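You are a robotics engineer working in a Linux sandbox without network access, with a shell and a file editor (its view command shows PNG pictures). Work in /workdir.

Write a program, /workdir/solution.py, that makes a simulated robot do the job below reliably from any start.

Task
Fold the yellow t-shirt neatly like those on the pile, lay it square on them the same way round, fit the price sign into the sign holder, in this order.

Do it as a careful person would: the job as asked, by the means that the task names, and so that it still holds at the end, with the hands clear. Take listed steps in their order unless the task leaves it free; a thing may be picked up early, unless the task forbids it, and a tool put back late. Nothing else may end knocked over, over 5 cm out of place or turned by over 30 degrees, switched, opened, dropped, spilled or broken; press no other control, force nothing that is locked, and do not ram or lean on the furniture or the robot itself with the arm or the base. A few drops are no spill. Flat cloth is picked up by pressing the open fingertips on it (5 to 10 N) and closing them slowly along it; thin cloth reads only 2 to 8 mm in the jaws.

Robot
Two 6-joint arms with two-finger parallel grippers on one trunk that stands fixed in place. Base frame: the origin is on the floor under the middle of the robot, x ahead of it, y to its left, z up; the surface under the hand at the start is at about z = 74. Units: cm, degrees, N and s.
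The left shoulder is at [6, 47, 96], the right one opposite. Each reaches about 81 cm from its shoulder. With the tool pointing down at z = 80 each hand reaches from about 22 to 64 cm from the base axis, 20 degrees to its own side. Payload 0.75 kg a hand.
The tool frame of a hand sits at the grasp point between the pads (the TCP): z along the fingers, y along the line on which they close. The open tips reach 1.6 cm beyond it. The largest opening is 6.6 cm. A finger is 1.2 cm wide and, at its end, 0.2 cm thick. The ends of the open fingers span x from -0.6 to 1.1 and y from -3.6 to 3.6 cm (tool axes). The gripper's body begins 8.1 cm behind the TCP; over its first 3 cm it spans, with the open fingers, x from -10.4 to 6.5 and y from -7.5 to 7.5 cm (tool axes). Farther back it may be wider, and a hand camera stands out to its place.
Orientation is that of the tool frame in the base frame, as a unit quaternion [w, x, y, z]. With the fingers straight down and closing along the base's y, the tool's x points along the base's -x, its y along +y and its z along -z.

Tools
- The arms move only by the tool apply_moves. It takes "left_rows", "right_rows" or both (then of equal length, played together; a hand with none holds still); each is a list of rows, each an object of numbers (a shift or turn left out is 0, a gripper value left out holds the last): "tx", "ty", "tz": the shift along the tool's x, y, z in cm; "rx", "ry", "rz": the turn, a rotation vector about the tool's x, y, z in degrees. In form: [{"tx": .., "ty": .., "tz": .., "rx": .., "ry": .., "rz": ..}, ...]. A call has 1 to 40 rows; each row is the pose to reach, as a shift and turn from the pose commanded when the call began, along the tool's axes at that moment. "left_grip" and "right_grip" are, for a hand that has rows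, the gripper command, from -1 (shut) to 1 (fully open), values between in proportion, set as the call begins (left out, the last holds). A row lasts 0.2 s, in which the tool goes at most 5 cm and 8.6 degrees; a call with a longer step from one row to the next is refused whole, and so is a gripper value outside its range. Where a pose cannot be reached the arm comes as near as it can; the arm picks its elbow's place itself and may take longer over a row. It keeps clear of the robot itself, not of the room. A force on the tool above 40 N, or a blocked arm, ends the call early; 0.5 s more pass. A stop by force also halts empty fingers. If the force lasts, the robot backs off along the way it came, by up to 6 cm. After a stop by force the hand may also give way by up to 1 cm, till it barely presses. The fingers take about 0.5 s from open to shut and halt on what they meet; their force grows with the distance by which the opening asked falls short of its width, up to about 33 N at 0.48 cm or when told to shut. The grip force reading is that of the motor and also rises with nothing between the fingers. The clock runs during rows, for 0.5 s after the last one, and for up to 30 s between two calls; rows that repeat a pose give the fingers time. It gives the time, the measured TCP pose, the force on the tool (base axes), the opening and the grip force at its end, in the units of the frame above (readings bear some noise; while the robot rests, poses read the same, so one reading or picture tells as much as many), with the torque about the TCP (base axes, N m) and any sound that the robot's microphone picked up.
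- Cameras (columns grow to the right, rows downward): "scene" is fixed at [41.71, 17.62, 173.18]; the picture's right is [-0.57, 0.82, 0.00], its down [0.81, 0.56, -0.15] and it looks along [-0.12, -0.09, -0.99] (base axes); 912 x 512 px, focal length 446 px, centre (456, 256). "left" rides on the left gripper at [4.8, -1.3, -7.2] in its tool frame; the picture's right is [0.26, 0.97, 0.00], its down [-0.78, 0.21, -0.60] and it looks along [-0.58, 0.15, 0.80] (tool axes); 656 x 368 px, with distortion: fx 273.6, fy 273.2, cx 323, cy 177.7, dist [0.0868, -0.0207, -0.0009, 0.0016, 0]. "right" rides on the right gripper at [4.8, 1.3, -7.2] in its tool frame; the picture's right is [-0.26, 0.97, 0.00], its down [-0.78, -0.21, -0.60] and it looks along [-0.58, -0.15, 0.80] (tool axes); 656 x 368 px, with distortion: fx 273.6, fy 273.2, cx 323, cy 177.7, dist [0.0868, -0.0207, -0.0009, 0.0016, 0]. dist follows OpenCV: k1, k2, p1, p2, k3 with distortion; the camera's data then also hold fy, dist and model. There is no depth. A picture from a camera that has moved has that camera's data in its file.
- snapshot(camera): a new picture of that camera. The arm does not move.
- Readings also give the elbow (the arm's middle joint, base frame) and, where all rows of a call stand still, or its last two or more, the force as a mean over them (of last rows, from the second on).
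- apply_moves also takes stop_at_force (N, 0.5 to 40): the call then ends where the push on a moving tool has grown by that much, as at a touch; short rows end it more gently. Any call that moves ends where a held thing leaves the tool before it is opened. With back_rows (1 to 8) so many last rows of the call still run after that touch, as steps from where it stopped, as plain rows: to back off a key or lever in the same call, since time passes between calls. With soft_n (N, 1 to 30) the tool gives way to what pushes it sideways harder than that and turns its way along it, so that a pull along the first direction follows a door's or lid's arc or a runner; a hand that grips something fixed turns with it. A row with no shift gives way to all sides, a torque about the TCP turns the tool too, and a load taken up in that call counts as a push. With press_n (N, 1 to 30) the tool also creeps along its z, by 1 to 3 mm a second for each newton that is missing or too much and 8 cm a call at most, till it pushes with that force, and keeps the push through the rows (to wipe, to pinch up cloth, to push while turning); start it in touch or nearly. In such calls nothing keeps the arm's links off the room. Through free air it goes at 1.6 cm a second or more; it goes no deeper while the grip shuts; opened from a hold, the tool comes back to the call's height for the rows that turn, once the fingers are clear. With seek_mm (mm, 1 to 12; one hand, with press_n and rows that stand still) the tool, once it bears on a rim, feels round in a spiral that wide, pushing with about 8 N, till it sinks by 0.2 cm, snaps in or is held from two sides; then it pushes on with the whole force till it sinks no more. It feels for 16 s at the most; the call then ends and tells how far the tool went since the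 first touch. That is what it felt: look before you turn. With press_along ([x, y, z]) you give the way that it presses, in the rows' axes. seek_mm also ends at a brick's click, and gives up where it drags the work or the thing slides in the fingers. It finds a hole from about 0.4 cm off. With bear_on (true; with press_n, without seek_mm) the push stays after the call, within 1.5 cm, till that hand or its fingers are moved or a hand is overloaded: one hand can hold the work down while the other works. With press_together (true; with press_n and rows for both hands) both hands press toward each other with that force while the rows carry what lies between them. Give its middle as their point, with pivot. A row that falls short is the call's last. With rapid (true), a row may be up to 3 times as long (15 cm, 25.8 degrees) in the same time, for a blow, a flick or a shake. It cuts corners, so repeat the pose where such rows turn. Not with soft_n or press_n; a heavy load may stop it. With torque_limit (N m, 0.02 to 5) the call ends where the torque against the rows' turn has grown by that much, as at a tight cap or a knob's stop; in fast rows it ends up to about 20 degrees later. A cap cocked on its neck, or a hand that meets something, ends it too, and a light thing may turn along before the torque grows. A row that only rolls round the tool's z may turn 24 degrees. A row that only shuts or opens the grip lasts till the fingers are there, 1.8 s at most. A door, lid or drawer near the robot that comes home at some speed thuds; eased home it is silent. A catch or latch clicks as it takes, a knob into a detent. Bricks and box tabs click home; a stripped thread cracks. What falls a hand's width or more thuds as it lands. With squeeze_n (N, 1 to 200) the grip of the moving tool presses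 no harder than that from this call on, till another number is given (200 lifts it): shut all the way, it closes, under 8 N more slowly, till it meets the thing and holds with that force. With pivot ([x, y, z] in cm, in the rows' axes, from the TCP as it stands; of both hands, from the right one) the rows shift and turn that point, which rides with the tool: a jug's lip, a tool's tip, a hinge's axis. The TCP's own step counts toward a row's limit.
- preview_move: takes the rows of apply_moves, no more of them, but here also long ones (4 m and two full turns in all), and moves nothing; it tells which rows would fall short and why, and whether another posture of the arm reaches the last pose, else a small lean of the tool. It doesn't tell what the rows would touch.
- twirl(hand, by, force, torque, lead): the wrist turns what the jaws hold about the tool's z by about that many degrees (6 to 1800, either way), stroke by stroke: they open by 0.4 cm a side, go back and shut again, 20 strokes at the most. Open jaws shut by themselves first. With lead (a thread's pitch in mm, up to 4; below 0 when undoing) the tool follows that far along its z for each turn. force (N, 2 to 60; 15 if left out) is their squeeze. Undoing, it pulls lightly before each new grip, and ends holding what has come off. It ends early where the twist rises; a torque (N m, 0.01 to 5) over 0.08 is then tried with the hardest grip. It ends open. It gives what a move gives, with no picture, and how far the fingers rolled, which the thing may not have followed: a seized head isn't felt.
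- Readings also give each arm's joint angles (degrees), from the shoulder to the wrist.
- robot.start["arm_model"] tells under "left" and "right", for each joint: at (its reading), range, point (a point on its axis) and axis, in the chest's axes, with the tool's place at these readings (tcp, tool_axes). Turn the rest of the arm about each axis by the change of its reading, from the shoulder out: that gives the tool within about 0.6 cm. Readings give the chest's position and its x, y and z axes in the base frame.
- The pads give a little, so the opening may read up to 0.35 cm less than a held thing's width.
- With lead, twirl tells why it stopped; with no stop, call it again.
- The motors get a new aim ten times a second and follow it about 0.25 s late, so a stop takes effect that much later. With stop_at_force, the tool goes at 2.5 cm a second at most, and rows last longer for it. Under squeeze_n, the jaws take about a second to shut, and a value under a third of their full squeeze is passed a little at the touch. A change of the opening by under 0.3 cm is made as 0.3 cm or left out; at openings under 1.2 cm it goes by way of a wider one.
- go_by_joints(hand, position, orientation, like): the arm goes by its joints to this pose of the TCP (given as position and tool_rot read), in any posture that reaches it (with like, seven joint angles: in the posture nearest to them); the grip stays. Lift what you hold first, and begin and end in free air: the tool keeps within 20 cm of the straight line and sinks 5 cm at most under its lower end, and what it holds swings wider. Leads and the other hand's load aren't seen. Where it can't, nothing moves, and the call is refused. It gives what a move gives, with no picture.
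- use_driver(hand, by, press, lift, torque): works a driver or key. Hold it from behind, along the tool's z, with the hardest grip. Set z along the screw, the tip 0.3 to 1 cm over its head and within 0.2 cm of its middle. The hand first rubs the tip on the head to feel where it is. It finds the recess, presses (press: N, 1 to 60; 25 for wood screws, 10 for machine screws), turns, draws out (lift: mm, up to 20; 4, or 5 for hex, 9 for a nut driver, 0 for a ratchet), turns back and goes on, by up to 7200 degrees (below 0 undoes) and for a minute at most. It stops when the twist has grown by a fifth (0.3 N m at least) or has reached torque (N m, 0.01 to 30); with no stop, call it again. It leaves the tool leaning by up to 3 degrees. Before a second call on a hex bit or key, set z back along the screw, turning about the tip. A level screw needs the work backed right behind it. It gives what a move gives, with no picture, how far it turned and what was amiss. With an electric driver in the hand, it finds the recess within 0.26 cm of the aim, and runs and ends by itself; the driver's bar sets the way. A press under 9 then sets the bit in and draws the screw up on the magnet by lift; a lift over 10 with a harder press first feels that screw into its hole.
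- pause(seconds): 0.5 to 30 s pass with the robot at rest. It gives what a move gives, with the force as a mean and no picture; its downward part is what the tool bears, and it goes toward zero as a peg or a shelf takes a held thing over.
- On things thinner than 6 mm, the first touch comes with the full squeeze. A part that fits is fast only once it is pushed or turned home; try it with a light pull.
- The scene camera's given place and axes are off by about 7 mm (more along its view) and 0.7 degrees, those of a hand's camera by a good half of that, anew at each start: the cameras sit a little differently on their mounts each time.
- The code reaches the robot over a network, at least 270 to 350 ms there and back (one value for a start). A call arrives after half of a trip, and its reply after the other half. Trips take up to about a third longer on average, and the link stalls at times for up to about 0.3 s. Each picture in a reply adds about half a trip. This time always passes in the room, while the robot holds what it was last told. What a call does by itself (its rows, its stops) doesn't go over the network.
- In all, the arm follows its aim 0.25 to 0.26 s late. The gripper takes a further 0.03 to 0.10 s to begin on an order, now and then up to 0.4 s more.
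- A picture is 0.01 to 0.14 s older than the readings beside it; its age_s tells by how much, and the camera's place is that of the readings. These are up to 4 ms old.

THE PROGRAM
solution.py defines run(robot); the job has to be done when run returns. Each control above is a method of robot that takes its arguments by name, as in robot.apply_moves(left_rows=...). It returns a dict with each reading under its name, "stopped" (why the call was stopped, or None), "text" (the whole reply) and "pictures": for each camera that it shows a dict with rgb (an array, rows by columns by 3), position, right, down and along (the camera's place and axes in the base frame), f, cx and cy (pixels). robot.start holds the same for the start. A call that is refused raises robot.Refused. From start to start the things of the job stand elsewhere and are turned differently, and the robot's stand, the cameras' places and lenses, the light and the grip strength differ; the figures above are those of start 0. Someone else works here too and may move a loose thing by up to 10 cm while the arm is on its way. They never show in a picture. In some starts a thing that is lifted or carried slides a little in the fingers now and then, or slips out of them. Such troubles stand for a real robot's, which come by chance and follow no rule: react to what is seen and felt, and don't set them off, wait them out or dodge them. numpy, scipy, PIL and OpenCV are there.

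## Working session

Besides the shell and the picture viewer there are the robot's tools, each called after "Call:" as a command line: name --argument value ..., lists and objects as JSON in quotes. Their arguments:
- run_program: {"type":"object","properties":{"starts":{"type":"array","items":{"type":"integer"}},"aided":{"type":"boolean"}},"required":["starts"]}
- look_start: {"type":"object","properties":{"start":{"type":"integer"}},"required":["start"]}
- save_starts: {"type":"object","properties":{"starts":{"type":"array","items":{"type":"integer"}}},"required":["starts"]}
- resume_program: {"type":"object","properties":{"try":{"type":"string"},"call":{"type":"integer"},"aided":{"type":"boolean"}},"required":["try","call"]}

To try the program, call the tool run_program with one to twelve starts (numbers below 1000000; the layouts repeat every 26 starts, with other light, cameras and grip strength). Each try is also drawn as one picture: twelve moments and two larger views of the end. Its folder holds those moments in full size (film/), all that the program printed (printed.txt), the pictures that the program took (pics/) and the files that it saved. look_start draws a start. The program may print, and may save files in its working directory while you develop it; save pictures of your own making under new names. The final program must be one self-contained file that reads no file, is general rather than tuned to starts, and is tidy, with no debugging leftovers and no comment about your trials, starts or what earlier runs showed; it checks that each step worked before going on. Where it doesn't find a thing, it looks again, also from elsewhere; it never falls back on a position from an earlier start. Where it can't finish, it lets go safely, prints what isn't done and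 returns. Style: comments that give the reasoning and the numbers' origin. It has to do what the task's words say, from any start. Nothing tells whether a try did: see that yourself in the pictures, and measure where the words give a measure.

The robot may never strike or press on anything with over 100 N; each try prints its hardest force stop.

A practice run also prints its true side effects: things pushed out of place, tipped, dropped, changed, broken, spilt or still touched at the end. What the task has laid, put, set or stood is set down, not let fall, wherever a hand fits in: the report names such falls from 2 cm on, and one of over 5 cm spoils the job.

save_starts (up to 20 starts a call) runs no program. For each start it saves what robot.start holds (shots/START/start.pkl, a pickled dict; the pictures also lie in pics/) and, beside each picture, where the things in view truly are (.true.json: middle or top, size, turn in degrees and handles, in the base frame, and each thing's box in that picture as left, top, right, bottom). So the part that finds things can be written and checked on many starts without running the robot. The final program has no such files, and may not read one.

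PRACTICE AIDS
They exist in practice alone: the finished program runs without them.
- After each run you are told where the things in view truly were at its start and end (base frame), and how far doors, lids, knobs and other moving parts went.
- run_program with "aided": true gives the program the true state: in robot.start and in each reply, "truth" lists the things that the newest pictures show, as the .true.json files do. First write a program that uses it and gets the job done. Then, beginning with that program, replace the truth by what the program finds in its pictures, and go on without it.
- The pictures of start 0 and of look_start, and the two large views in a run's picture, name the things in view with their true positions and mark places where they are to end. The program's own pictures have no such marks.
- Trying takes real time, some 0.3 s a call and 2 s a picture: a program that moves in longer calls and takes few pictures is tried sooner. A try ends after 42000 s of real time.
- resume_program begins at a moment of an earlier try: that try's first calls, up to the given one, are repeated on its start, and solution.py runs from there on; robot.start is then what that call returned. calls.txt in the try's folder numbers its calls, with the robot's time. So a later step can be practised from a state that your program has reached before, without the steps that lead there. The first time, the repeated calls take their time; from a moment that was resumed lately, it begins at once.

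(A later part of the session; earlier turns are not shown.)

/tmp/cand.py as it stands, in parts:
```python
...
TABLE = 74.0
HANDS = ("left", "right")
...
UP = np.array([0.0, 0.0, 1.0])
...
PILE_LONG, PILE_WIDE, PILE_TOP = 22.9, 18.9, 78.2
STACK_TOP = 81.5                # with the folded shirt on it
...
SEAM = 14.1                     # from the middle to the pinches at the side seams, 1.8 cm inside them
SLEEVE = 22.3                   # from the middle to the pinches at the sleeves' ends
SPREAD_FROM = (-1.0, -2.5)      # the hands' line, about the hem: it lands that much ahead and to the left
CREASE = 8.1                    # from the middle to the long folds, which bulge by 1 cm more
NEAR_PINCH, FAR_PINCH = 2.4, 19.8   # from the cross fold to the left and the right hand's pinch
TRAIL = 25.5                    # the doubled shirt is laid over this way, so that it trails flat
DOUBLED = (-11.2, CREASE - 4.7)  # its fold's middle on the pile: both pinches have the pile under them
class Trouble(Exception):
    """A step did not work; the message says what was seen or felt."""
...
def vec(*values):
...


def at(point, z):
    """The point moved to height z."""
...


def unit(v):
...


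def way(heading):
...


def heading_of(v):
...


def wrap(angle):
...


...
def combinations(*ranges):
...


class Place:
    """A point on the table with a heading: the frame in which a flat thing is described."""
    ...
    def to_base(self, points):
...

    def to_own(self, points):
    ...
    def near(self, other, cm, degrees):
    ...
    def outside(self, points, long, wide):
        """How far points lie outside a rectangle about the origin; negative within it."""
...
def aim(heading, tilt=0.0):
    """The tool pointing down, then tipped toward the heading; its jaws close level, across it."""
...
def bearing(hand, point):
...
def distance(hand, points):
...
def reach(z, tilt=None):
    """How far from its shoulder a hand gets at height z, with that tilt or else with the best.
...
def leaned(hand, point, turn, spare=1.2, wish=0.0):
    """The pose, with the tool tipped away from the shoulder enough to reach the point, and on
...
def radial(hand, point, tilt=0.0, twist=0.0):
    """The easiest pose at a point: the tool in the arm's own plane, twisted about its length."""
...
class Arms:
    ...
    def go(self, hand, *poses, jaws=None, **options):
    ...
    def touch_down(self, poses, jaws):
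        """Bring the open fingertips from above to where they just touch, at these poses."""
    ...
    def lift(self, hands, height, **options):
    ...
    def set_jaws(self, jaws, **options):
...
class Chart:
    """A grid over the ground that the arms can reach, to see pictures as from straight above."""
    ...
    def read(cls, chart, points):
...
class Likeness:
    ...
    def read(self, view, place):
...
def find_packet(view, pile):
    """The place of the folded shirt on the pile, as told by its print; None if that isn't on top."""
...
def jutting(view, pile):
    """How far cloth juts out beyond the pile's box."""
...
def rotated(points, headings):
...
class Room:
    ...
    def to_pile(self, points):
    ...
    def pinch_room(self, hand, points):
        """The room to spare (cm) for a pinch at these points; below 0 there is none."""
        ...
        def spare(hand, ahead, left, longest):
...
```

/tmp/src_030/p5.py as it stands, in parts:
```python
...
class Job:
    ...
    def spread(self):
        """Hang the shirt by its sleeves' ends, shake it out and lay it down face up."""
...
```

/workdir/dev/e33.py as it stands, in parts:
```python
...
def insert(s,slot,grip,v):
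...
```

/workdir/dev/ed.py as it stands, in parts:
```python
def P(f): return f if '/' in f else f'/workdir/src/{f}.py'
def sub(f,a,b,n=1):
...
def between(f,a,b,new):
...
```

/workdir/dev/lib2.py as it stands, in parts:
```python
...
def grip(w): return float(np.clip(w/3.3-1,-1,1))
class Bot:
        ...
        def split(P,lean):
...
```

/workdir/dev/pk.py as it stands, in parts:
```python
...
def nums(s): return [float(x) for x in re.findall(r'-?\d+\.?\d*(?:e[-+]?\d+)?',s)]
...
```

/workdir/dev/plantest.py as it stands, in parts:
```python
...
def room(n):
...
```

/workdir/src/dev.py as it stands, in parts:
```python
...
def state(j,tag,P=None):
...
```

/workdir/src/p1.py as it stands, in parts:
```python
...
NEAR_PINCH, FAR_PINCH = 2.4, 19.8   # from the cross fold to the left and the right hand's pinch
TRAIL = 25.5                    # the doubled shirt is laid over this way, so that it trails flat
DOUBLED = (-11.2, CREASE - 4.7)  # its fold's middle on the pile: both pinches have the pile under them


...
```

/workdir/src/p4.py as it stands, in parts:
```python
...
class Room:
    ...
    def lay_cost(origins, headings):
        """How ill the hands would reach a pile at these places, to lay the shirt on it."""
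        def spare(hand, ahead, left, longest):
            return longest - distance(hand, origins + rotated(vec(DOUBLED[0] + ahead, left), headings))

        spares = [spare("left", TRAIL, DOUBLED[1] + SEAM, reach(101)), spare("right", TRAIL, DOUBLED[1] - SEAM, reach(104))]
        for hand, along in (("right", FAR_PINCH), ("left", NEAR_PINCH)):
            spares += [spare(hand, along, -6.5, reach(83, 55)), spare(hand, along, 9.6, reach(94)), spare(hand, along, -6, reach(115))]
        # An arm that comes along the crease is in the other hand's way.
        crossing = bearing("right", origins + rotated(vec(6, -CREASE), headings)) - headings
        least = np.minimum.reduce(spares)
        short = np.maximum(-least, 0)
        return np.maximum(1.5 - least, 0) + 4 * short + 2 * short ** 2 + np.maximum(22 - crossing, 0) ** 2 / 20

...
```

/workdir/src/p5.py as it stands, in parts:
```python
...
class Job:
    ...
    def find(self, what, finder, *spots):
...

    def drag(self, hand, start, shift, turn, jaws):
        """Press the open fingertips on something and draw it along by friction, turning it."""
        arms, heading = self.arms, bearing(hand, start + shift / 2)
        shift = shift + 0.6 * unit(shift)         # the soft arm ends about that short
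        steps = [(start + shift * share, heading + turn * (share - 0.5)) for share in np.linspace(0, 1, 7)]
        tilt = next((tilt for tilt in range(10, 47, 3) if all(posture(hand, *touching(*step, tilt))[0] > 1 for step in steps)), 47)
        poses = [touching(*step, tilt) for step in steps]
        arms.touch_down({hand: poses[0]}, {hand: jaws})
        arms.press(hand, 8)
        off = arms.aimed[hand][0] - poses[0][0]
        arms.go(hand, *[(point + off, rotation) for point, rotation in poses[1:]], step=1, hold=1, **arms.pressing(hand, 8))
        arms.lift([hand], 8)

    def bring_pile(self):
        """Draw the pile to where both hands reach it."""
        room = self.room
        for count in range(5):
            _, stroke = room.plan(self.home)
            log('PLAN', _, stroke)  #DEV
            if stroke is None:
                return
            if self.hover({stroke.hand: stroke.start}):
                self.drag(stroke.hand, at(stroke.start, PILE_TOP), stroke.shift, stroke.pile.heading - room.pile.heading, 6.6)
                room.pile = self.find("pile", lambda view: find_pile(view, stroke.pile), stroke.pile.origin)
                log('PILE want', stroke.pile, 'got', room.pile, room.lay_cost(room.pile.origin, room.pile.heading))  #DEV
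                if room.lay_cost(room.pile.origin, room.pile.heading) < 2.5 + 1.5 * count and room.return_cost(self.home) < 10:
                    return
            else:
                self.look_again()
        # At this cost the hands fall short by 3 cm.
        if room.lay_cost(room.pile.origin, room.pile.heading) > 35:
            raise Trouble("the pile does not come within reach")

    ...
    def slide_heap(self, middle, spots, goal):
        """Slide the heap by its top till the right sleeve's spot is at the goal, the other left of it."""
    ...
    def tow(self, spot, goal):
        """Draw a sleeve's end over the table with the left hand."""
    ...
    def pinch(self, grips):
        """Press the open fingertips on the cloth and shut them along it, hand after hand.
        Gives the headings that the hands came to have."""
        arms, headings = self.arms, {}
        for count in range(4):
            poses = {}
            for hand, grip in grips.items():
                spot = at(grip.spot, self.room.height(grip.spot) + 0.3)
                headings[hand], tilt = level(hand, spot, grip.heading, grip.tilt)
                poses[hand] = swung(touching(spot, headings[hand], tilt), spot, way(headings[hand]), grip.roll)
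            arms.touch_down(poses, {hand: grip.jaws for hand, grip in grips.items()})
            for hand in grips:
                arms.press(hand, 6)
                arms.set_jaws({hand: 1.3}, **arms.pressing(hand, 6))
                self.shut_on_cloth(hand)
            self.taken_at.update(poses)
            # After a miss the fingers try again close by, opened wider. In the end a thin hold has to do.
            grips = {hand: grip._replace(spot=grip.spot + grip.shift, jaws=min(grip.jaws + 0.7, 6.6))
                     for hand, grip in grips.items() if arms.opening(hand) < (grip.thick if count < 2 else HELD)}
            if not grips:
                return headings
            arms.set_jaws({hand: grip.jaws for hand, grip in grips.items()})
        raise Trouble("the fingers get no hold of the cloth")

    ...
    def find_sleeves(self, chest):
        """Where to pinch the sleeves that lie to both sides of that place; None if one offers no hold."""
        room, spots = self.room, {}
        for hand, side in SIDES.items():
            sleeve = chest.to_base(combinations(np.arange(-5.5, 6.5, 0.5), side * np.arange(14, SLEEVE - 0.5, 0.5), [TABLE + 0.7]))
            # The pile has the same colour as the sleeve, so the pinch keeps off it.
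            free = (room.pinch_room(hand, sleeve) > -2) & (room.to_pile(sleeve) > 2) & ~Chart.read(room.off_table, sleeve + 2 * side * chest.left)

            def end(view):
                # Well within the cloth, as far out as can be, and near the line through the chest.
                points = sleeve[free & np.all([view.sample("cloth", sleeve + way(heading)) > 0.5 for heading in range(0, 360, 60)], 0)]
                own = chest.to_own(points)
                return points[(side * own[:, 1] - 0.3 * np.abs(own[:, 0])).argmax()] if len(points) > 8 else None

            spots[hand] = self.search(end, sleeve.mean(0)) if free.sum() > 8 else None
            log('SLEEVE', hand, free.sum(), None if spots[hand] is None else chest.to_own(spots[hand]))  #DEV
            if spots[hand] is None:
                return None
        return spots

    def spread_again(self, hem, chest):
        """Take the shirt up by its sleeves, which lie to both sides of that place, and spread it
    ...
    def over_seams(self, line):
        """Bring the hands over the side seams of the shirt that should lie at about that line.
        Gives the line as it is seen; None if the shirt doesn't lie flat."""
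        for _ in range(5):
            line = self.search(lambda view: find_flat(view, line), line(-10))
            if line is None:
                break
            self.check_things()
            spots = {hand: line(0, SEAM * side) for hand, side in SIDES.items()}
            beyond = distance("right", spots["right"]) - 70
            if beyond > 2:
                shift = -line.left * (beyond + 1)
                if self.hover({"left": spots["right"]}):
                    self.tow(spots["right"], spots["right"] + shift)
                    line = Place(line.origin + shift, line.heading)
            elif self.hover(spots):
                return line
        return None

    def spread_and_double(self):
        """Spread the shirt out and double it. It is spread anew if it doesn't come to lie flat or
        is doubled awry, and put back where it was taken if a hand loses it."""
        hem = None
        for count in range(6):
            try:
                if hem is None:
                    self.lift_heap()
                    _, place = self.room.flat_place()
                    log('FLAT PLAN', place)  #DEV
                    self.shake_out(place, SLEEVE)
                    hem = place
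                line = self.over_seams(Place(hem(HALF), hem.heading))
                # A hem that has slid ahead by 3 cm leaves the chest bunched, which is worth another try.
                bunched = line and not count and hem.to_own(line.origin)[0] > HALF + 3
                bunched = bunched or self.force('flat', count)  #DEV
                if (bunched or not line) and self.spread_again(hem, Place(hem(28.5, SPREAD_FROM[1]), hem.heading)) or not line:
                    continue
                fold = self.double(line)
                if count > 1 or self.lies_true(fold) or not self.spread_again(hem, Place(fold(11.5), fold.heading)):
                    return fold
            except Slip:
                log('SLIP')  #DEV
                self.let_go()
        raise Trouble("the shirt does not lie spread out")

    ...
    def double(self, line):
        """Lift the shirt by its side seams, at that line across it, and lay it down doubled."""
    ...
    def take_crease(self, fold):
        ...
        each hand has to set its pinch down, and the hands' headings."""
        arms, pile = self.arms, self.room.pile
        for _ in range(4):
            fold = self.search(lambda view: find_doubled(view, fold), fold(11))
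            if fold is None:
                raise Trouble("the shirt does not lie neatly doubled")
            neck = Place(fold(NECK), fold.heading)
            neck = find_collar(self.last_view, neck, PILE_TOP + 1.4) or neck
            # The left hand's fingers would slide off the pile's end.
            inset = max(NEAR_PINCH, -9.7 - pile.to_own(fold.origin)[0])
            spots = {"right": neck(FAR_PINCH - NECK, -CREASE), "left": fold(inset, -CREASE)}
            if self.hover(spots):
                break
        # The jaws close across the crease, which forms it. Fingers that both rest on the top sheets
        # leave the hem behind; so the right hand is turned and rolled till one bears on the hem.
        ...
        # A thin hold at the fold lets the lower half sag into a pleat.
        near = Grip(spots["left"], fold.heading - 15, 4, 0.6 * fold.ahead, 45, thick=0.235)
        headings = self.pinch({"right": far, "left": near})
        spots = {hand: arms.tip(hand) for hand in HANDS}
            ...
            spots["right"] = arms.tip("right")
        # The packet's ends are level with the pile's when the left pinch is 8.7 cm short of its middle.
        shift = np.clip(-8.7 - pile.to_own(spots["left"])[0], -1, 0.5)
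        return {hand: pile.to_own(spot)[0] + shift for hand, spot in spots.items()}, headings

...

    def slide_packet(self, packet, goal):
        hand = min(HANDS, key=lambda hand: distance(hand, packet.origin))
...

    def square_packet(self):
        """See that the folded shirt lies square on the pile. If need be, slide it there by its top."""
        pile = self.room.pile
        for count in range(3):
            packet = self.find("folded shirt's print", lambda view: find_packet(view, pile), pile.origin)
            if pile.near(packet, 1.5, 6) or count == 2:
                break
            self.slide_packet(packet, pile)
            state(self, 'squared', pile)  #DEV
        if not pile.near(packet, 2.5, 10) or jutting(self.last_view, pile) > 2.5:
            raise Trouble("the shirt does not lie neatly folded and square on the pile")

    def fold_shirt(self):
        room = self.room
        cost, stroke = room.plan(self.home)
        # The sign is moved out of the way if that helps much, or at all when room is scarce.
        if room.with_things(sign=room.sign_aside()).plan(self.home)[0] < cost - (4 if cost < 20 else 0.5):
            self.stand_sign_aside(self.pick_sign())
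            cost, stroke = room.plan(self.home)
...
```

View /workdir/view/a.jpg

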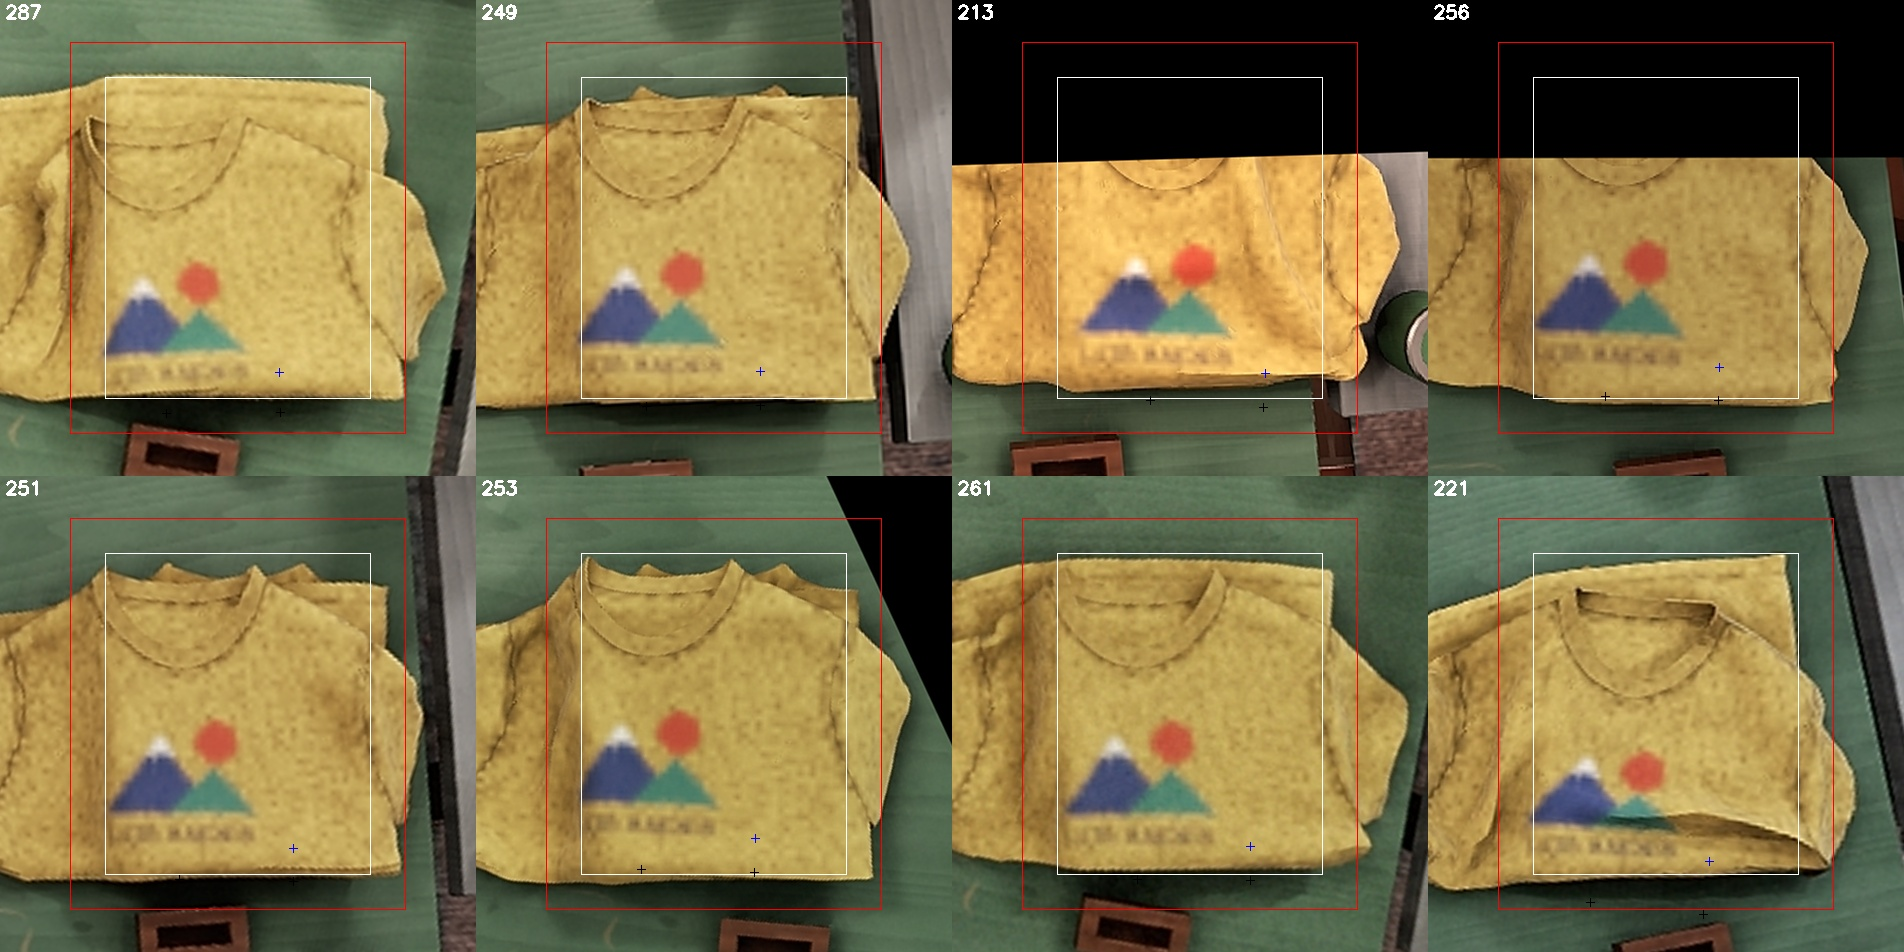

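```bash
cd /workdir && for n in 287 249 256 250 246 261; do echo "== $n"; grep -E "^(DOUBLED PLAN|COLLAR|HELD AT|STATE laid|TROUBLE)|snap.*\(\[" runs/048_start$n/log.txt | sed -E "s/\('own'.*\], [0-9.]+\) \(\[/ ([/" | cut -c1-120 | tail -14; done; python3 dev/np.py 043 046 048
```

```text
== 287
  snap 19 right ([40.5, -13.0, 76.5], -100.0, 0) ([57.2, -1.8], 14.0) ([57.1, -0.9], 12.0)
  snap 24 right ([40.5, -13.0, 76.5], -100.0, 0) ([57.2, -1.8], 14.0) ([57.1, -0.9], 12.0)
  snap 53 scene  ([57.1, -0.9], 12.0)
  snap 63 scene  ([57.1, -0.9], 12.0)
  snap 74 scene  ([55.2, -4.1], 7.0)
  snap 97 scene  ([55.2, -4.1], 7.0)
DOUBLED PLAN (43.8 -3.2 h8.8) (55.4 -4.8 h8.8)
  snap 128 scene  ([55.2, -4.1], 7.0)
  snap 151 scene  ([55.2, -4.1], 7.0)
DOUBLED PLAN (43.8 -3.2 h8.8) (55.4 -4.8 h8.8)
COLLAR [-0.6  0.6] 0.063
  snap 181 scene  ([55.2, -4.1], 7.0)
TROUBLE the fingers get no hold of the cloth
TROUBLE the shirt does not lie neatly folded and square on the pile
== 249
  snap 9 scene  ([68.3, 7.6], -23.0) ([68.1, 8.5], -26.0)
  snap 11 scene  ([68.3, 7.6], -23.0) ([68.1, 8.5], -26.0)
  snap 19 right ([52.0, -11.2, 76.5], -58.0, 0) ([68.3, 7.6], -23.0) ([68.1, 8.5], -26.0)
  snap 24 right ([52.0, -11.2, 76.5], -58.0, 0) ([68.3, 7.6], -23.0) ([68.1, 8.5], -26.0)
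  snap 54 scene  ([68.3, 7.6], -23.0) ([68.1, 8.5], -26.0)
  snap 64 scene  ([68.3, 7.6], -23.0) ([68.1, 8.5], -26.0)
  snap 75 scene  ([56.6, -5.7], -5.0) ([56.4, -5.8], -8.0)
  snap 98 scene  ([56.6, -5.7], -5.0) ([56.4, -5.8], -8.0)
DOUBLED PLAN (45.3 -0.9 h-5.4) (56.2 -5.3 h-5.4)
COLLAR [-0.4 -0.4] 0.064
  snap 129 scene  ([56.6, -5.7], -5.0) ([56.4, -5.8], -8.0)
HELD AT [ 3.56 -8.11 77.12] [19.72 -8.39 79.11] [-8.38 -3.28 77.12] [ 7.77 -3.45 79.11] {'right': np.float64(27.92068263
  snap 159 scene  ([59.3, -5.6], -7.0) ([58.7, -5.8], -9.0)
STATE laid {'name': 'yellow t-shirt', 'centre': [56.6, -5.1, 79.8], 'corners': [[65.5, -14.2, 79.4], [69.6, 1.9, 78.3], 
== 256
  snap 26 left ([34.7, -16.5, 76.5], -102.0, 0)
  snap 29 scene  ([60.7, -5.4], -7.0) ([60.5, -5.7], -10.0)
  snap 39 scene  ([60.7, -5.4], -7.0) ([60.5, -5.7], -10.0)
  snap 50 scene  ([57.3, -5.7], -7.0) ([57.1, -6.0], -10.0)
  snap 71 scene  ([57.3, -5.7], -7.0) ([57.1, -6.0], -10.0)
DOUBLED PLAN (47.0 -0.9 h-7.0) (57.7 -5.6 h-7.0)
  snap 106 scene  ([57.3, -5.7], -7.0) ([57.1, -6.0], -10.0)
  snap 129 scene  ([57.3, -5.7], -7.0) ([57.1, -6.0], -10.0)
DOUBLED PLAN (47.0 -0.9 h-7.0) (57.7 -5.6 h-7.0)
COLLAR [-0.  -0.2] 0.041
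  snap 161 scene  ([57.3, -5.7], -7.0) ([57.1, -6.0], -10.0)
HELD AT [ 2.65 -8.27 79.03] [20.03 -8.09 78.82] [-9.04 -4.06 79.03] [ 8.34 -4.57 78.82] {'right': np.float64(23.74373361
  snap 173 scene  ([57.3, -5.8], -6.0) ([57.2, -6.0], -9.0)
STATE laid {'name': 'yellow t-shirt', 'centre': [56.3, -4.7, 79.4], 'corners': [[65.6, -13.8, 80.8], [66.9, 3.8, 79.5], 
== 250
  snap 24 scene  ([56.0, -2.8], -1.0) ([55.9, -2.7], -4.0)
  snap 34 scene  ([56.0, -2.8], -1.0) ([55.9, -2.7], -4.0)
  snap 45 scene  ([55.5, -5.9], -2.0) ([55.3, -5.8], -4.0)
  snap 66 scene  ([55.5, -5.9], -2.0) ([55.3, -5.8], -4.0)
  snap 73 scene  ([55.5, -5.9], -2.0) ([55.3, -5.8], -4.0)
  snap 98 scene  ([55.5, -5.9], -2.0) ([55.3, -5.8], -4.0)
DOUBLED PLAN (43.5 -1.9 h-1.4) (54.6 -5.6 h-1.4)
COLLAR [-2.6 -1.4] 0.005
  snap 129 scene  ([55.4, -5.9], -2.0) ([55.3, -5.8], -4.0)
HELD AT [ 4.   -8.71 77.32] [20.72 -8.69 79.12] [-11.    -5.97  77.32] [ 5.6  -7.98 79.12] {'right': np.float64(24.61660
  snap 143 scene  ([55.6, -5.0], 6.0)
STATE laid {'name': 'yellow t-shirt', 'centre': [50.4, -6.3, 79.8], 'corners': [[43.7, -13.7, 81.2], [64.7, -13.5, 79.5]
  snap 187 right ([32.4, -7.4, 76.5], -121.0, 0) ([55.8, -4.9], 7.0) ([55.6, -4.6], 2.0)
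TROUBLE the folded shirt's print is not to be seen
== 246
  snap 11 scene  ([62.2, -2.5], 20.0)
  snap 19 right ([41.8, -19.0, 76.5], -71.0, 0) ([62.5, -2.7], 22.0) ([62.2, -2.5], 20.0)
  snap 24 scene  ([62.2, -2.5], 20.0)
  snap 34 scene  ([62.2, -2.5], 20.0)
  snap 45 scene  ([57.2, -5.1], 8.0)
  snap 66 scene  ([57.2, -5.1], 8.0)
  snap 73 scene  ([57.2, -5.1], 8.0)
  snap 102 scene  ([57.7, -5.9], 11.0)
DOUBLED PLAN (45.3 -4.1 h9.8) (56.9 -5.5 h9.8)
COLLAR [2.6 2.4] 0.003
  snap 134 scene  ([57.9, -6.0], 10.0)
HELD AT [ 2.28 -8.19 78.18] [20.16 -8.18 78.64] [-9.63 -5.81 78.18] [ 8.24 -6.2  78.64] {'right': np.float64(41.54556570
  snap 146 scene  ([57.9, -6.0], 10.0)
STATE laid {'name': 'yellow t-shirt', 'centre': [54.4, -6.0, 79.7], 'corners': [[49.2, -16.6, 80.1], [67.8, -13.2, 79.7]
== 261
  snap 24 right ([40.5, -13.0, 76.5], -100.0, 0) ([57.2, -1.8], 14.0) ([57.1, -0.9], 12.0)
  snap 54 scene  ([57.1, -0.9], 12.0)
  snap 64 scene  ([57.1, -0.9], 12.0)
  snap 75 scene  ([55.4, -3.8], 7.0)
  snap 96 scene  ([55.4, -3.8], 7.0)
DOUBLED PLAN (44.7 -3.6 h10.8) (56.4 -4.9 h10.8)
  snap 127 scene  ([55.4, -3.8], 7.0)
  snap 150 scene  ([55.4, -3.8], 7.0)
DOUBLED PLAN (44.7 -3.6 h10.8) (56.4 -4.9 h10.8)
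COLLAR [0.  0.2] 0.066
  snap 182 scene  ([55.4, -3.8], 7.0)
HELD AT [ 2.96 -8.1  78.31] [20.12 -7.68 78.94] [-8.87 -4.36 78.31] [ 8.3  -4.12 78.94] {'right': np.float64(43.17433429
  snap 194 scene  ([55.4, -3.8], 7.0)
STATE laid {'name': 'yellow t-shirt', 'centre': [55.3, -4.7, 79.4], 'corners': [[48.5, -15.6, 80.8], [67.4, -12.2, 78.5]
043 157 seam 0.34 0.31 near 0.34 x2 far 0.26 at 5.7 -8.2 z78.4 pile -8.0 -3.9 dbl [-2.51, 0.93, -0.36] [-7.7, -9.1, 12.0, -7.3, 12.6, 7.7, -10.2, 9.1, 82.6]
043 158 seam 0.23 0.29 near 0.29 x1 far 0.33 at 2.5 -8.4 z79.8 pile -9.3 -5.5 dbl [-0.22, -0.37, -4.43] [-9.6, -8.3, 8.8, -10.0, 8.8, 9.2, -12.4, 8.5, 81.6]
043 160 seam 0.34 0.31 near 0.41 x1 far 0.31 at 2.2 -8.6 z79.4 pile -8.8 -3.8 dbl [-0.16, 1.29, 4.21] [-11.0, -8.2, 8.1, -11.0, 9.4, 9.0, -10.7, 8.3, 81.3]
043 161 seam 0.27 0.21 near 0.30 x1 far 0.27 at 2.7 -8.1 z79.2 pile -9.2 -3.3 dbl [-0.61, 1.49, -1.9] [-10.4, -8.1, 8.6, -8.8, 9.4, 9.8, -11.4, 6.6, 81.9]
043 169 seam 0.34 0.30 near 0.29 x1 far 0.40 at 2.4 -8.0 z79.3 pile -9.7 -3.1 dbl [-0.58, 1.61, -2.77] [-9.5, -8.6, 10.1, -9.0, 11.0, 8.6, -10.2, 7.3, 82.1]
043 172 seam 0.29 0.35 near 0.29 x1 far 0.31 at 2.4 -8.4 z79.6 pile -8.6 -5.5 dbl [0.18, -0.54, 0.49] [-10.1, -6.9, 10.1, -6.7, 9.9, 8.1, -11.3, 8.5, 82.2]
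043 173 seam 0.30 0.32 near 0.32 x1 far 0.38 at 2.7 -7.7 z79.0 pile -8.8 -5.0 dbl [-0.08, -0.58, -2.44] [-9.7, -8.0, 9.3, -8.2, 9.2, 11.4, -11.6, 8.8, 82.3]
043 174 seam 0.29 0.20 near 0.16 x2 far 0.53 at 3.4 -8.2 z78.1 pile -8.9 -2.5 dbl [-0.63, 2.44, -5.29] [-8.2, -7.6, 9.0, -9.0, 11.8, 9.4, -10.1, 6.4, 82.2]
043 175 seam 0.32 0.21 near 0.29 x1 far 0.36 at 1.8 -8.5 z79.3 pile -9.5 -3.3 dbl [0.19, 1.9, -3.72] [-9.8, -8.4, 7.5, -9.7, 8.6, 8.8, -12.8, 9.2, 81.8]
043 180 seam 0.26 0.30 near 0.20 x1 far 0.40 at 2.4 -8.2 z79.1 pile -9.5 -2.7 dbl [-0.83, 2.01, 1.53] [-9.0, -6.8, 10.1, -8.1, 13.7, 6.4, -9.0, 5.1, 83.4]
043 181 seam 0.32 0.28 near 0.24 x1 far 0.44 at 2.1 -7.9 z78.6 pile -9.6 -3.2 dbl [-0.36, 1.28, -1.41] 
043 199 seam 0.35 0.30 near 0.19 x1 far 0.38 at 1.8 -8.2 z78.2 pile -9.6 -3.7 dbl [-0.26, 1.11, 0.29] [-10.2, -7.3, 11.2, -5.2, 10.4, 10.0, -11.0, 7.2, 81.9]
046 210 seam 0.24 0.35 near 0.35 x1 far 0.38 at 3.0 -8.1 z79.7 pile -8.9 -4.0 dbl [-0.25, 0.83, -4.84] [-8.9, -7.8, 11.5, -8.6, 10.8, 9.5, -10.3, 7.9, 82.1]
046 212 seam 0.30 0.30 near 0.44 x1 far 0.41 at 2.6 -8.1 z79.2 pile -9.7 -2.8 dbl [-0.77, 1.92, -4.2] [-10.6, -8.2, 10.4, -9.1, 9.9, 8.4, -11.8, 7.4, 81.5]
046 213 seam 0.26 0.20 near 0.26 x3 far 0.29 at 4.1 -7.9 z79.1 pile -7.9 -5.3 dbl [-0.38, -0.58, -5.43] [-7.4, -8.7, 11.8, -8.3, 12.4, 8.5, -9.1, 6.0, 82.4]
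046 216 seam 0.36 0.24 near 0.32 x1 far 0.29 at 2.9 -8.2 z78.7 pile -9.1 -3.2 dbl [-0.91, 1.57, 1.03] [-9.6, -8.4, 11.4, -6.3, 10.5, 7.9, -11.1, 8.6, 82.9]
046 217 seam 0.32 0.32 near 0.32 x1 far 0.35 at 3.1 -8.3 z78.9 pile -8.5 -3.8 dbl [-0.39, 1.18, -0.37] [-9.2, -8.4, 9.5, -8.4, 10.3, 7.5, -10.3, 7.3, 82.8]
046 221 seam 0.27 0.31 near 0.27 x1 far 0.39 at 4.3 -8.1 z79.5 pile -10.0 -3.1 dbl [-2.27, 1.97, -10.04] [-8.9, -7.9, 11.2, -5.9, 9.2, 9.2, -12.5, 7.8, 82.2]
046 224 seam 0.30 0.23 near 0.29 x1 far 0.32 at 2.5 -8.4 z79.4 pile -9.2 -2.9 dbl [-0.74, 2.01, 2.15] [-10.0, -8.6, 9.5, -9.0, 8.5, 8.9, -12.4, 8.9, 81.9]
046 225 seam 0.32 0.34 near 0.32 x1 far 0.38 at 2.9 -7.8 z79.1 pile -9.2 -4.3 dbl [-0.61, 0.18, -3.03] [-9.8, -8.1, 9.0, -8.2, 9.4, 10.9, -11.5, 8.8, 81.6]
046 226 seam 0.29 0.19 near 0.32 x1 far 0.38 at 2.9 -8.3 z78.9 pile -9.0 -3.3 dbl [-0.77, 1.61, 0.97] [-9.9, -9.0, 8.6, -9.3, 11.6, 8.2, -10.2, 9.0, 81.7]
046 227 seam 0.30 0.30 near 0.35 x1 far 0.38 at 2.9 -8.2 z79.3 pile -9.1 -3.7 dbl [-0.59, 1.17, -2.05] [-8.7, -9.3, 10.5, -8.0, 9.9, 10.0, -11.6, 7.3, 81.8]
046 231 seam 0.27 0.30 near 0.30 x1 far 0.27 at 2.9 -8.0 z78.5 pile -9.3 -3.7 dbl [-0.77, 1.01, -2.1] [-9.6, -8.6, 8.3, -10.2, 10.2, 9.4, -11.9, 8.3, 82.4]
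046 233 seam 0.27 0.30 near 0.30 x1 far 0.30 at 3.0 -8.3 z78.8 pile -8.7 -3.9 dbl [-0.29, 1.02, -2.02] [-9.8, -8.9, 10.8, -8.4, 10.2, 10.2, -10.8, 7.5, 82.3]
048 246 seam 0.35 0.43 near 0.24 x1 far 0.28 at 2.3 -8.2 z78.2 pile -9.6 -5.8 dbl [-0.53, -0.97, -2.13] [-9.5, -9.6, 9.4, -9.4, 11.1, 8.7, -10.9, 7.3, 84.3]
048 249 seam 0.36 0.32 near 0.24 x3 far 0.40 at 3.6 -8.1 z77.1 pile -8.4 -3.3 dbl [-0.79, 1.41, 0.58] [-9.7, -7.3, 10.1, -7.9, 12.7, 8.5, -9.7, 5.2, 82.4]
048 250 seam 0.40 0.36 near 0.29 x1 far 0.47 at 4.0 -8.7 z77.3 pile -11.0 -6.0 dbl [-2.71, -0.23, -11.66] [-10.7, -8.4, 10.3, -7.7, 9.7, 8.6, -14.0, 4.2, 84.4]
048 251 seam 0.27 0.31 near 0.31 x1 far 0.31 at 2.8 -8.1 z79.0 pile -9.1 -3.9 dbl [-0.59, 0.83, -1.84] [-9.9, -7.1, 9.0, -7.5, 11.1, 5.5, -11.2, 8.0, 83.0]
048 253 seam 0.32 0.24 near 0.28 x1 far 0.40 at 2.3 -8.6 z79.4 pile -9.0 -3.4 dbl [0.14, 1.81, -2.78] [-10.2, -6.0, 8.6, -9.2, 9.1, 10.3, -11.4, 8.4, 81.7]
048 256 seam 0.32 0.29 near 0.37 x1 far 0.39 at 2.6 -8.3 z79.0 pile -9.0 -4.1 dbl [-0.16, 0.91, -3.82] [-10.0, -7.9, 8.8, -7.2, 8.0, 10.4, -11.9, 8.7, 81.5]
048 259 seam 0.27 0.27 near 0.30 x1 far 0.34 at 3.3 -8.1 z78.8 pile -8.7 -5.5 dbl [-0.86, -0.85, 1.31] [-9.6, -8.3, 9.2, -7.6, 10.1, 7.0, -11.3, 9.3, 82.5]
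048 261 seam 0.34 0.26 near 0.31 x1 far 0.36 at 3.0 -8.1 z78.3 pile -8.9 -4.4 dbl [-0.55, 0.37, -0.98] [-9.7, -9.1, 9.5, -9.3, 11.2, 9.3, -11.1, 9.3, 82.4]
048 268 seam 0.33 0.43 near 0.36 x1 far 0.26 at 2.7 -8.3 z78.7 pile -8.8 -5.3 dbl [-0.63, -0.42, 3.46] [-9.8, -9.8, 8.4, -8.2, 9.8, 8.6, -11.3, 8.1, 83.7]
048 270 seam 0.34 0.34 near 0.34 x1 far 0.40 at 3.0 -8.0 z79.3 pile -9.3 -4.0 dbl [-0.82, 0.74, -3.17] [-10.3, -8.6, 8.9, -10.2, 7.6, 8.9, -13.5, 9.1, 81.2]
```

```bash
cd /workdir && cp -r src /tmp/src_048 && cat dev/ed.py && python3 - <<'EOF'
import sys; sys.path.insert(0,'dev')
from ed import *
# A: the slide passes the pile's corner
between('p5','    def slide_heap(','    def tow(','''    def slide_heap(self, middle, spots, goal):
        """Slide the heap by its top till the right sleeve's spot is at the goal, the other left of it."""
        arms, swing = self.arms, wrap(80 - heading_of(spots["left"] - spots["right"]))
        point, lean = radial("left", at(middle, TABLE + 2.6))
        arms.go("left", (point + UP * 6, lean), (point, lean), jaws=6.6, step=3)
        arms.set_jaws({"left": 0})
        # The sleeve would catch on the pile, so its way bends to the left where it comes too near.
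        path = np.linspace(spots["right"], goal, 11)
        gaps = self.room.to_pile(path)
        tight = gaps[1:-1].argmin() + 1
        bend = [(tight / 10, path[tight] + way(90) * (5 - gaps[tight]))] if gaps[tight] < min(3.5, gaps[0], gaps[-1]) else []
        for share, spot in bend + [(1, goal)]:
            turn = Rot.from_euler("z", swing * share, degrees=True)
            pose = leaned("left", at(spot + turn.apply(middle - spots["right"]), TABLE + 3.5), turn * aim(bearing("left", point)))
            for _ in range(3):                    # the loose folds give, which the robot reports as a loss
                if arms.go("left", pose, step=3):
                    break
        arms.set_jaws({"left": 4.3})
        arms.lift(["left"], 14)

''')
EOF
grep -n "def tow" -B3 src/p5.py | head; python3 - <<'EOF'
import sys; sys.path.insert(0,'/workdir/dev')
from pk import *
for run in '043 046 048'.split():
  for d in sorted(glob.glob(f'/workdir/runs/{run}_start*')):
    lines=open(d+'/log.txt').read().split('\n')
    q=nums(next(l for l in lines if l.startswith('SURVEY'))); P=Place(vec(q[6],q[7],0),q[8])
    q=nums(next(l for l in lines if l.startswith('HEAP'))); r=vec(*q[4:7]); g=vec(*q[-3:])
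    gaps=P.outside(np.linspace(r,g,11),PILE_LONG,PILE_WIDE); t=gaps[1:-1].argmin()+1
    print(d[-3:],int(d[-3:])%26,gaps.round(1),'BEND' if gaps[t]<min(3.5,gaps[0],gaps[-1]) else '')
EOF
```

```text
def P(f): return f if '/' in f else f'/workdir/src/{f}.py'
def sub(f,a,b,n=1):
    f=P(f); s=open(f).read(); assert s.count(a)>=1,(f,a[:50]); open(f,'w').write(s.replace(a,b,n))
def between(f,a,b,new):
    f=P(f); s=open(f).read(); i=s.index(a); j=s.index(b,i) if b else len(s); open(f,'w').write(s[:i]+new+s[j:])
245-        arms.set_jaws({"left": 4.3})
246-        arms.lift(["left"], 14)
247-
248:    def tow(self, spot, goal):
157 1 [3.6 4.  4.5 5.  5.5 6.  6.5 6.9 7.4 7.9 8.4] 
158 2 [15.1 16.1 17.  18.  18.9 19.9 20.9 21.8 22.8 23.7 24.7] 
160 4 [10.8  9.2  7.6  6.   4.5  2.9  4.3  7.   9.8 12.6 15.3] BEND
161 5 [18.  16.1 14.1 12.2 10.2  8.3  6.3  4.4  2.4  3.7  5.8] BEND
169 13 [ 5.9  4.4  2.9  1.4 -0.1 -0.8  1.2  3.2  5.1  7.1  9.1] BEND
172 16 [19.8 18.4 17.  15.6 14.3 12.9 11.5 10.1  8.8  7.4  9.3] 
173 17 [23.7 21.6 19.4 17.2 15.  12.8 10.6  8.4  6.2  6.7  9.3] 
174 18 [9.8 7.7 5.6 3.5 4.2 5.1 5.9 6.8 7.7 8.6 9.5] BEND
175 19 [ 9.  10.2 11.3 12.5 13.7 14.8 16.  17.2 18.4 19.5 20.7] 
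180 24 [10.3  9.1  7.9  6.8  5.6  4.5  3.3  2.3  4.1  5.8  7.6] BEND
181 25 [6.4 6.5 6.7 6.8 6.9 7.  7.1 7.2 7.4 7.5 7.6] 
199 17 [22.6 20.5 18.5 16.5 14.4 12.4 10.4  8.3  6.3  7.2  9.7] 
210 2 [14.9 15.2 15.6 16.  16.4 16.7 17.1 17.5 17.9 18.2 18.6] 
212 4 [11.1  9.6  8.1  6.5  5.   3.5  4.3  7.   9.7 12.4 15.2] BEND
213 5 [18.8 16.9 14.9 12.9 10.9  8.9  6.9  4.9  3.   4.5  6.9] BEND
216 8 [20.6 20.9 21.2 21.5 21.7 22.  22.3 22.6 22.9 23.2 23.5] 
217 9 [19.9 19.3 18.7 18.1 17.5 16.8 16.2 15.6 15.  14.4 13.8] 
221 13 [ 6.4  4.9  3.4  1.9  0.4 -0.6  1.2  3.   4.8  6.7  8.5] BEND
224 16 [18.9 17.6 16.4 15.2 13.9 12.7 11.5 10.2  9.   7.7  8.1] 
225 17 [22.7 20.6 18.5 16.4 14.3 12.2 10.1  8.   5.9  7.2  9.7] 
226 18 [10.1  7.9  5.6  3.7  4.7  5.7  6.7  7.7  8.7  9.7 10.7] 
227 19 [12.  12.9 13.9 14.8 15.7 16.7 17.6 18.5 19.5 20.4 21.3] 
231 23 [19.7 19.  18.2 17.5 16.7 16.  15.2 14.5 13.8 13.  12.3] 
233 25 [ 6.7  7.   7.4  7.7  8.   8.4  8.7  9.   9.3  9.7 10. ] 
246 12 [ 9.3  9.9 10.5 11.1 11.6 12.2 12.8 13.4 13.9 14.5 15.1] 
247 13 [6.2 4.7 3.1 1.6 0.  0.3 2.  3.7 5.4 7.  8.7] BEND
249 15 [ 6.1  7.   7.9  8.7  9.6 10.4 11.3 12.1 13.  13.8 14.7] 
250 16 [18.4 17.2 16.  14.8 13.6 12.4 11.2 10.   8.8  7.6  8.1] 
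251 17 [22.1 20.  17.9 15.8 13.8 11.7  9.6  7.5  5.5  6.6  9.2] 
253 19 [12.3 13.2 14.  14.9 15.8 16.7 17.6 18.4 19.3 20.2 21.1] 
256 22 [18.8 17.5 16.2 15.  13.7 12.4 11.1  9.8  8.6  8.8 10.8] 
259 25 [6.8 7.1 7.4 7.7 8.  8.3 8.6 8.9 9.2 9.5 9.8] 
261 1 [3.7 4.1 4.6 5.  5.5 5.9 6.4 6.9 7.3 7.8 8.2] 
268 8 [18.2 18.8 19.3 19.9 20.4 20.9 21.5 22.  22.5 23.1 23.6] 
270 10 [11.   8.   6.9  7.3  7.7  8.1  8.4  8.8  9.2  9.6 10. ] 
287 1 [3.2 3.8 4.3 4.9 5.4 6.  6.5 7.1 7.6 8.2 8.7] 
```

```bash
cd /workdir && python3 - <<'EOF'
import sys; sys.path.insert(0,'dev')
from ed import *
between('p5','        # The sleeve would catch on the pile','        for share, spot in bend','''        # Passing within 5 cm, the sleeve would catch on the pile's corner; so its way bends round that.
        path = np.linspace(spots["right"], goal, 11)
        gaps = self.room.to_pile(path)
        k = gaps.argmin()
        bend = [(k / 10, path[k] + (8 - gaps[k]) * unit(path[k] - self.room.pile.origin))] if 0 < k < 10 and gaps[k] < 5 else []
''')
# B: sleeves
sub('p5','''            sleeve = chest.to_base(combinations(np.arange(-5.5, 6.5, 0.5), side * np.arange(14, SLEEVE - 0.5, 0.5), [TABLE + 0.7]))
            # The pile has the same colour as the sleeve, so the pinch keeps off it.
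            free = (room.pinch_room(hand, sleeve) > -2) & (room.to_pile(sleeve) > 2) & ~Chart.read(room.off_table, sleeve + 2 * side * chest.left)
''','''            # Held nearer to the armpits, the shirt would tuck its shoulders under as it is spread.
            sleeve = chest.to_base(combinations(np.arange(-2.5, 4.5, 0.5), side * np.arange(14, SLEEVE - 0.5, 0.5), [TABLE + 0.7]))
            free = (room.pinch_room(hand, sleeve) > -2) & ~Chart.read(room.off_table, sleeve + 2 * side * chest.left)
''')
between('p5','                # A hem that has slid ahead by 3 cm','                fold = self.double(line)','''                if line is None:
                    if not self.spread_again(hem, Place(hem(28.5, SPREAD_FROM[1]), hem.heading)):
                        break
                    continue
''')
# D: one drag of the packet
between('p5','    def slide_packet(','    def fold_shirt(','''    def square_packet(self):
        """See that the folded shirt lies square on the pile. If need be, slide it there by its top;
        only once, for the fingers dent it."""
        pile = self.room.pile

        def look():
            return self.find("folded shirt's print", lambda view: find_packet(view, pile), pile.origin)

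        packet = look()
        if not pile.near(packet, 1.7, 9):
            hand = min(HANDS, key=lambda hand: distance(hand, packet.origin))
            self.drag(hand, packet(0, 0, STACK_TOP - 0.7), pile.origin - packet.origin, pile.heading - packet.heading)
            packet = look()
            state(self, 'squared', pile)  #DEV
        if not pile.near(packet, 2.5, 10) or jutting(self.last_view, pile) > 2.5:
            raise Trouble("the shirt does not lie neatly folded and square on the pile")

''')
sub('p5','def drag(self, hand, start, shift, turn, jaws):','def drag(self, hand, start, shift, turn):')
sub('p5','arms.touch_down({hand: poses[0]}, {hand: jaws})','arms.touch_down({hand: poses[0]}, {hand: 6.6})')
sub('p5','stroke.pile.heading - room.pile.heading, 6.6)','stroke.pile.heading - room.pile.heading)')
# E: near pinch
sub('p1','TRAIL = 25.5 ','TRAIL = 25.1 ')
sub('p1','DOUBLED = (-11.2, CREASE - 4.7)  # its fold\'s middle on the pile: both pinches have the pile under them\n',
 'DOUBLED = (-10.6, CREASE - 4.7)  # its fold\'s middle on the pile: both pinches have the pile under them\nLAID = 8.7                      # from the pile\'s middle to these pinches, when the shirt is level with its ends\n')
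sub('p5','''            # The left hand's fingers would slide off the pile's end.
            inset = max(NEAR_PINCH, -9.7 - pile.to_own(fold.origin)[0])''','''            # Nearer to the pile's rounded end, the left hand's fingers would push the pile away.
            inset = max(NEAR_PINCH, -9.2 - pile.to_own(fold(0, -CREASE))[0])''')
sub('p5','4, 0.6 * fold.ahead, 45, thick=0.235)','4, 0.9 * fold.ahead, 45, thick=0.225)')
sub('p5','''        # The packet's ends are level with the pile's when the left pinch is 8.7 cm short of its middle.
        shift = np.clip(-8.7 - pile.to_own(spots["left"])[0], -1, 0.5)''','''        shift = np.clip(-LAID - pile.to_own(spots["left"])[0], -1.5, 0.5)''')
sub('p4','rotated(vec(DOUBLED[0] + ahead, left), headings))','rotated(vec(ahead, left), headings))')
sub('p4','''        spares = [spare("left", TRAIL, DOUBLED[1] + SEAM, reach(101)), spare("right", TRAIL, DOUBLED[1] - SEAM, reach(104))]
        for hand, along in (("right", FAR_PINCH), ("left", NEAR_PINCH)):''','''        spares = [spare("left", DOUBLED[0] + TRAIL, DOUBLED[1] + SEAM, reach(101)),
                  spare("right", DOUBLED[0] + TRAIL, DOUBLED[1] - SEAM, reach(104))]
        for hand, along in (("right", LAID), ("left", -LAID)):''')
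# reopening after a miss: take the pressure off first
sub('p5','''            arms.set_jaws({hand: grip.jaws for hand, grip in grips.items()})
        raise''','''            # Fingers that opened while still pressed down would wedge on the table.
            arms.lift(list(grips), 0.5, jaws={hand: grip.jaws for hand, grip in grips.items()})
        raise''')
EOF
sed -n '/def spread_and_double/,/def double/p' src/p5.py; cat dev/e31.py; grep -n "slide_packet\|force(" src/*.py dev/e31.py
```

```text
    def spread_and_double(self):
        """Spread the shirt out and double it. It is spread anew if it doesn't come to lie flat or
        is doubled awry, and put back where it was taken if a hand loses it."""
        hem = None
        for count in range(6):
            try:
                if hem is None:
                    self.lift_heap()
                    _, place = self.room.flat_place()
                    log('FLAT PLAN', place)  #DEV
                    self.shake_out(place, SLEEVE)
                    hem = place
                line = self.over_seams(Place(hem(HALF), hem.heading))
                if line is None:
                    if not self.spread_again(hem, Place(hem(28.5, SPREAD_FROM[1]), hem.heading)):
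                        break
                    continue
                fold = self.double(line)
                if count > 1 or self.lies_true(fold) or not self.spread_again(hem, Place(fold(11.5), fold.heading)):
                    return fold
            except Slip:
                log('SLIP')  #DEV
                self.let_go()
        raise Trouble("the shirt does not lie spread out")

    def lies_true(self, fold):
        """Whether the print is where it belongs for that fold. If it is over 2 cm short of there,
        the hem juts out beyond the collar; if it is askew, there is a pleat."""
        seen = self.search(lambda view: find_doubled(view, fold), fold(11))
        if self.force('doubled', 0):  #DEV
            return False  #DEV
        return bool(seen) and fold.to_own(seen.origin)[0] > -2 and fold.gap(seen)[1] < 5

    def double(self, line):

Job.inspect=lambda s:None
Job.peek=lambda s:None
def main(robot): _run(robot)
src/p5.py:480:        if self.force('doubled', 0):  #DEV
```

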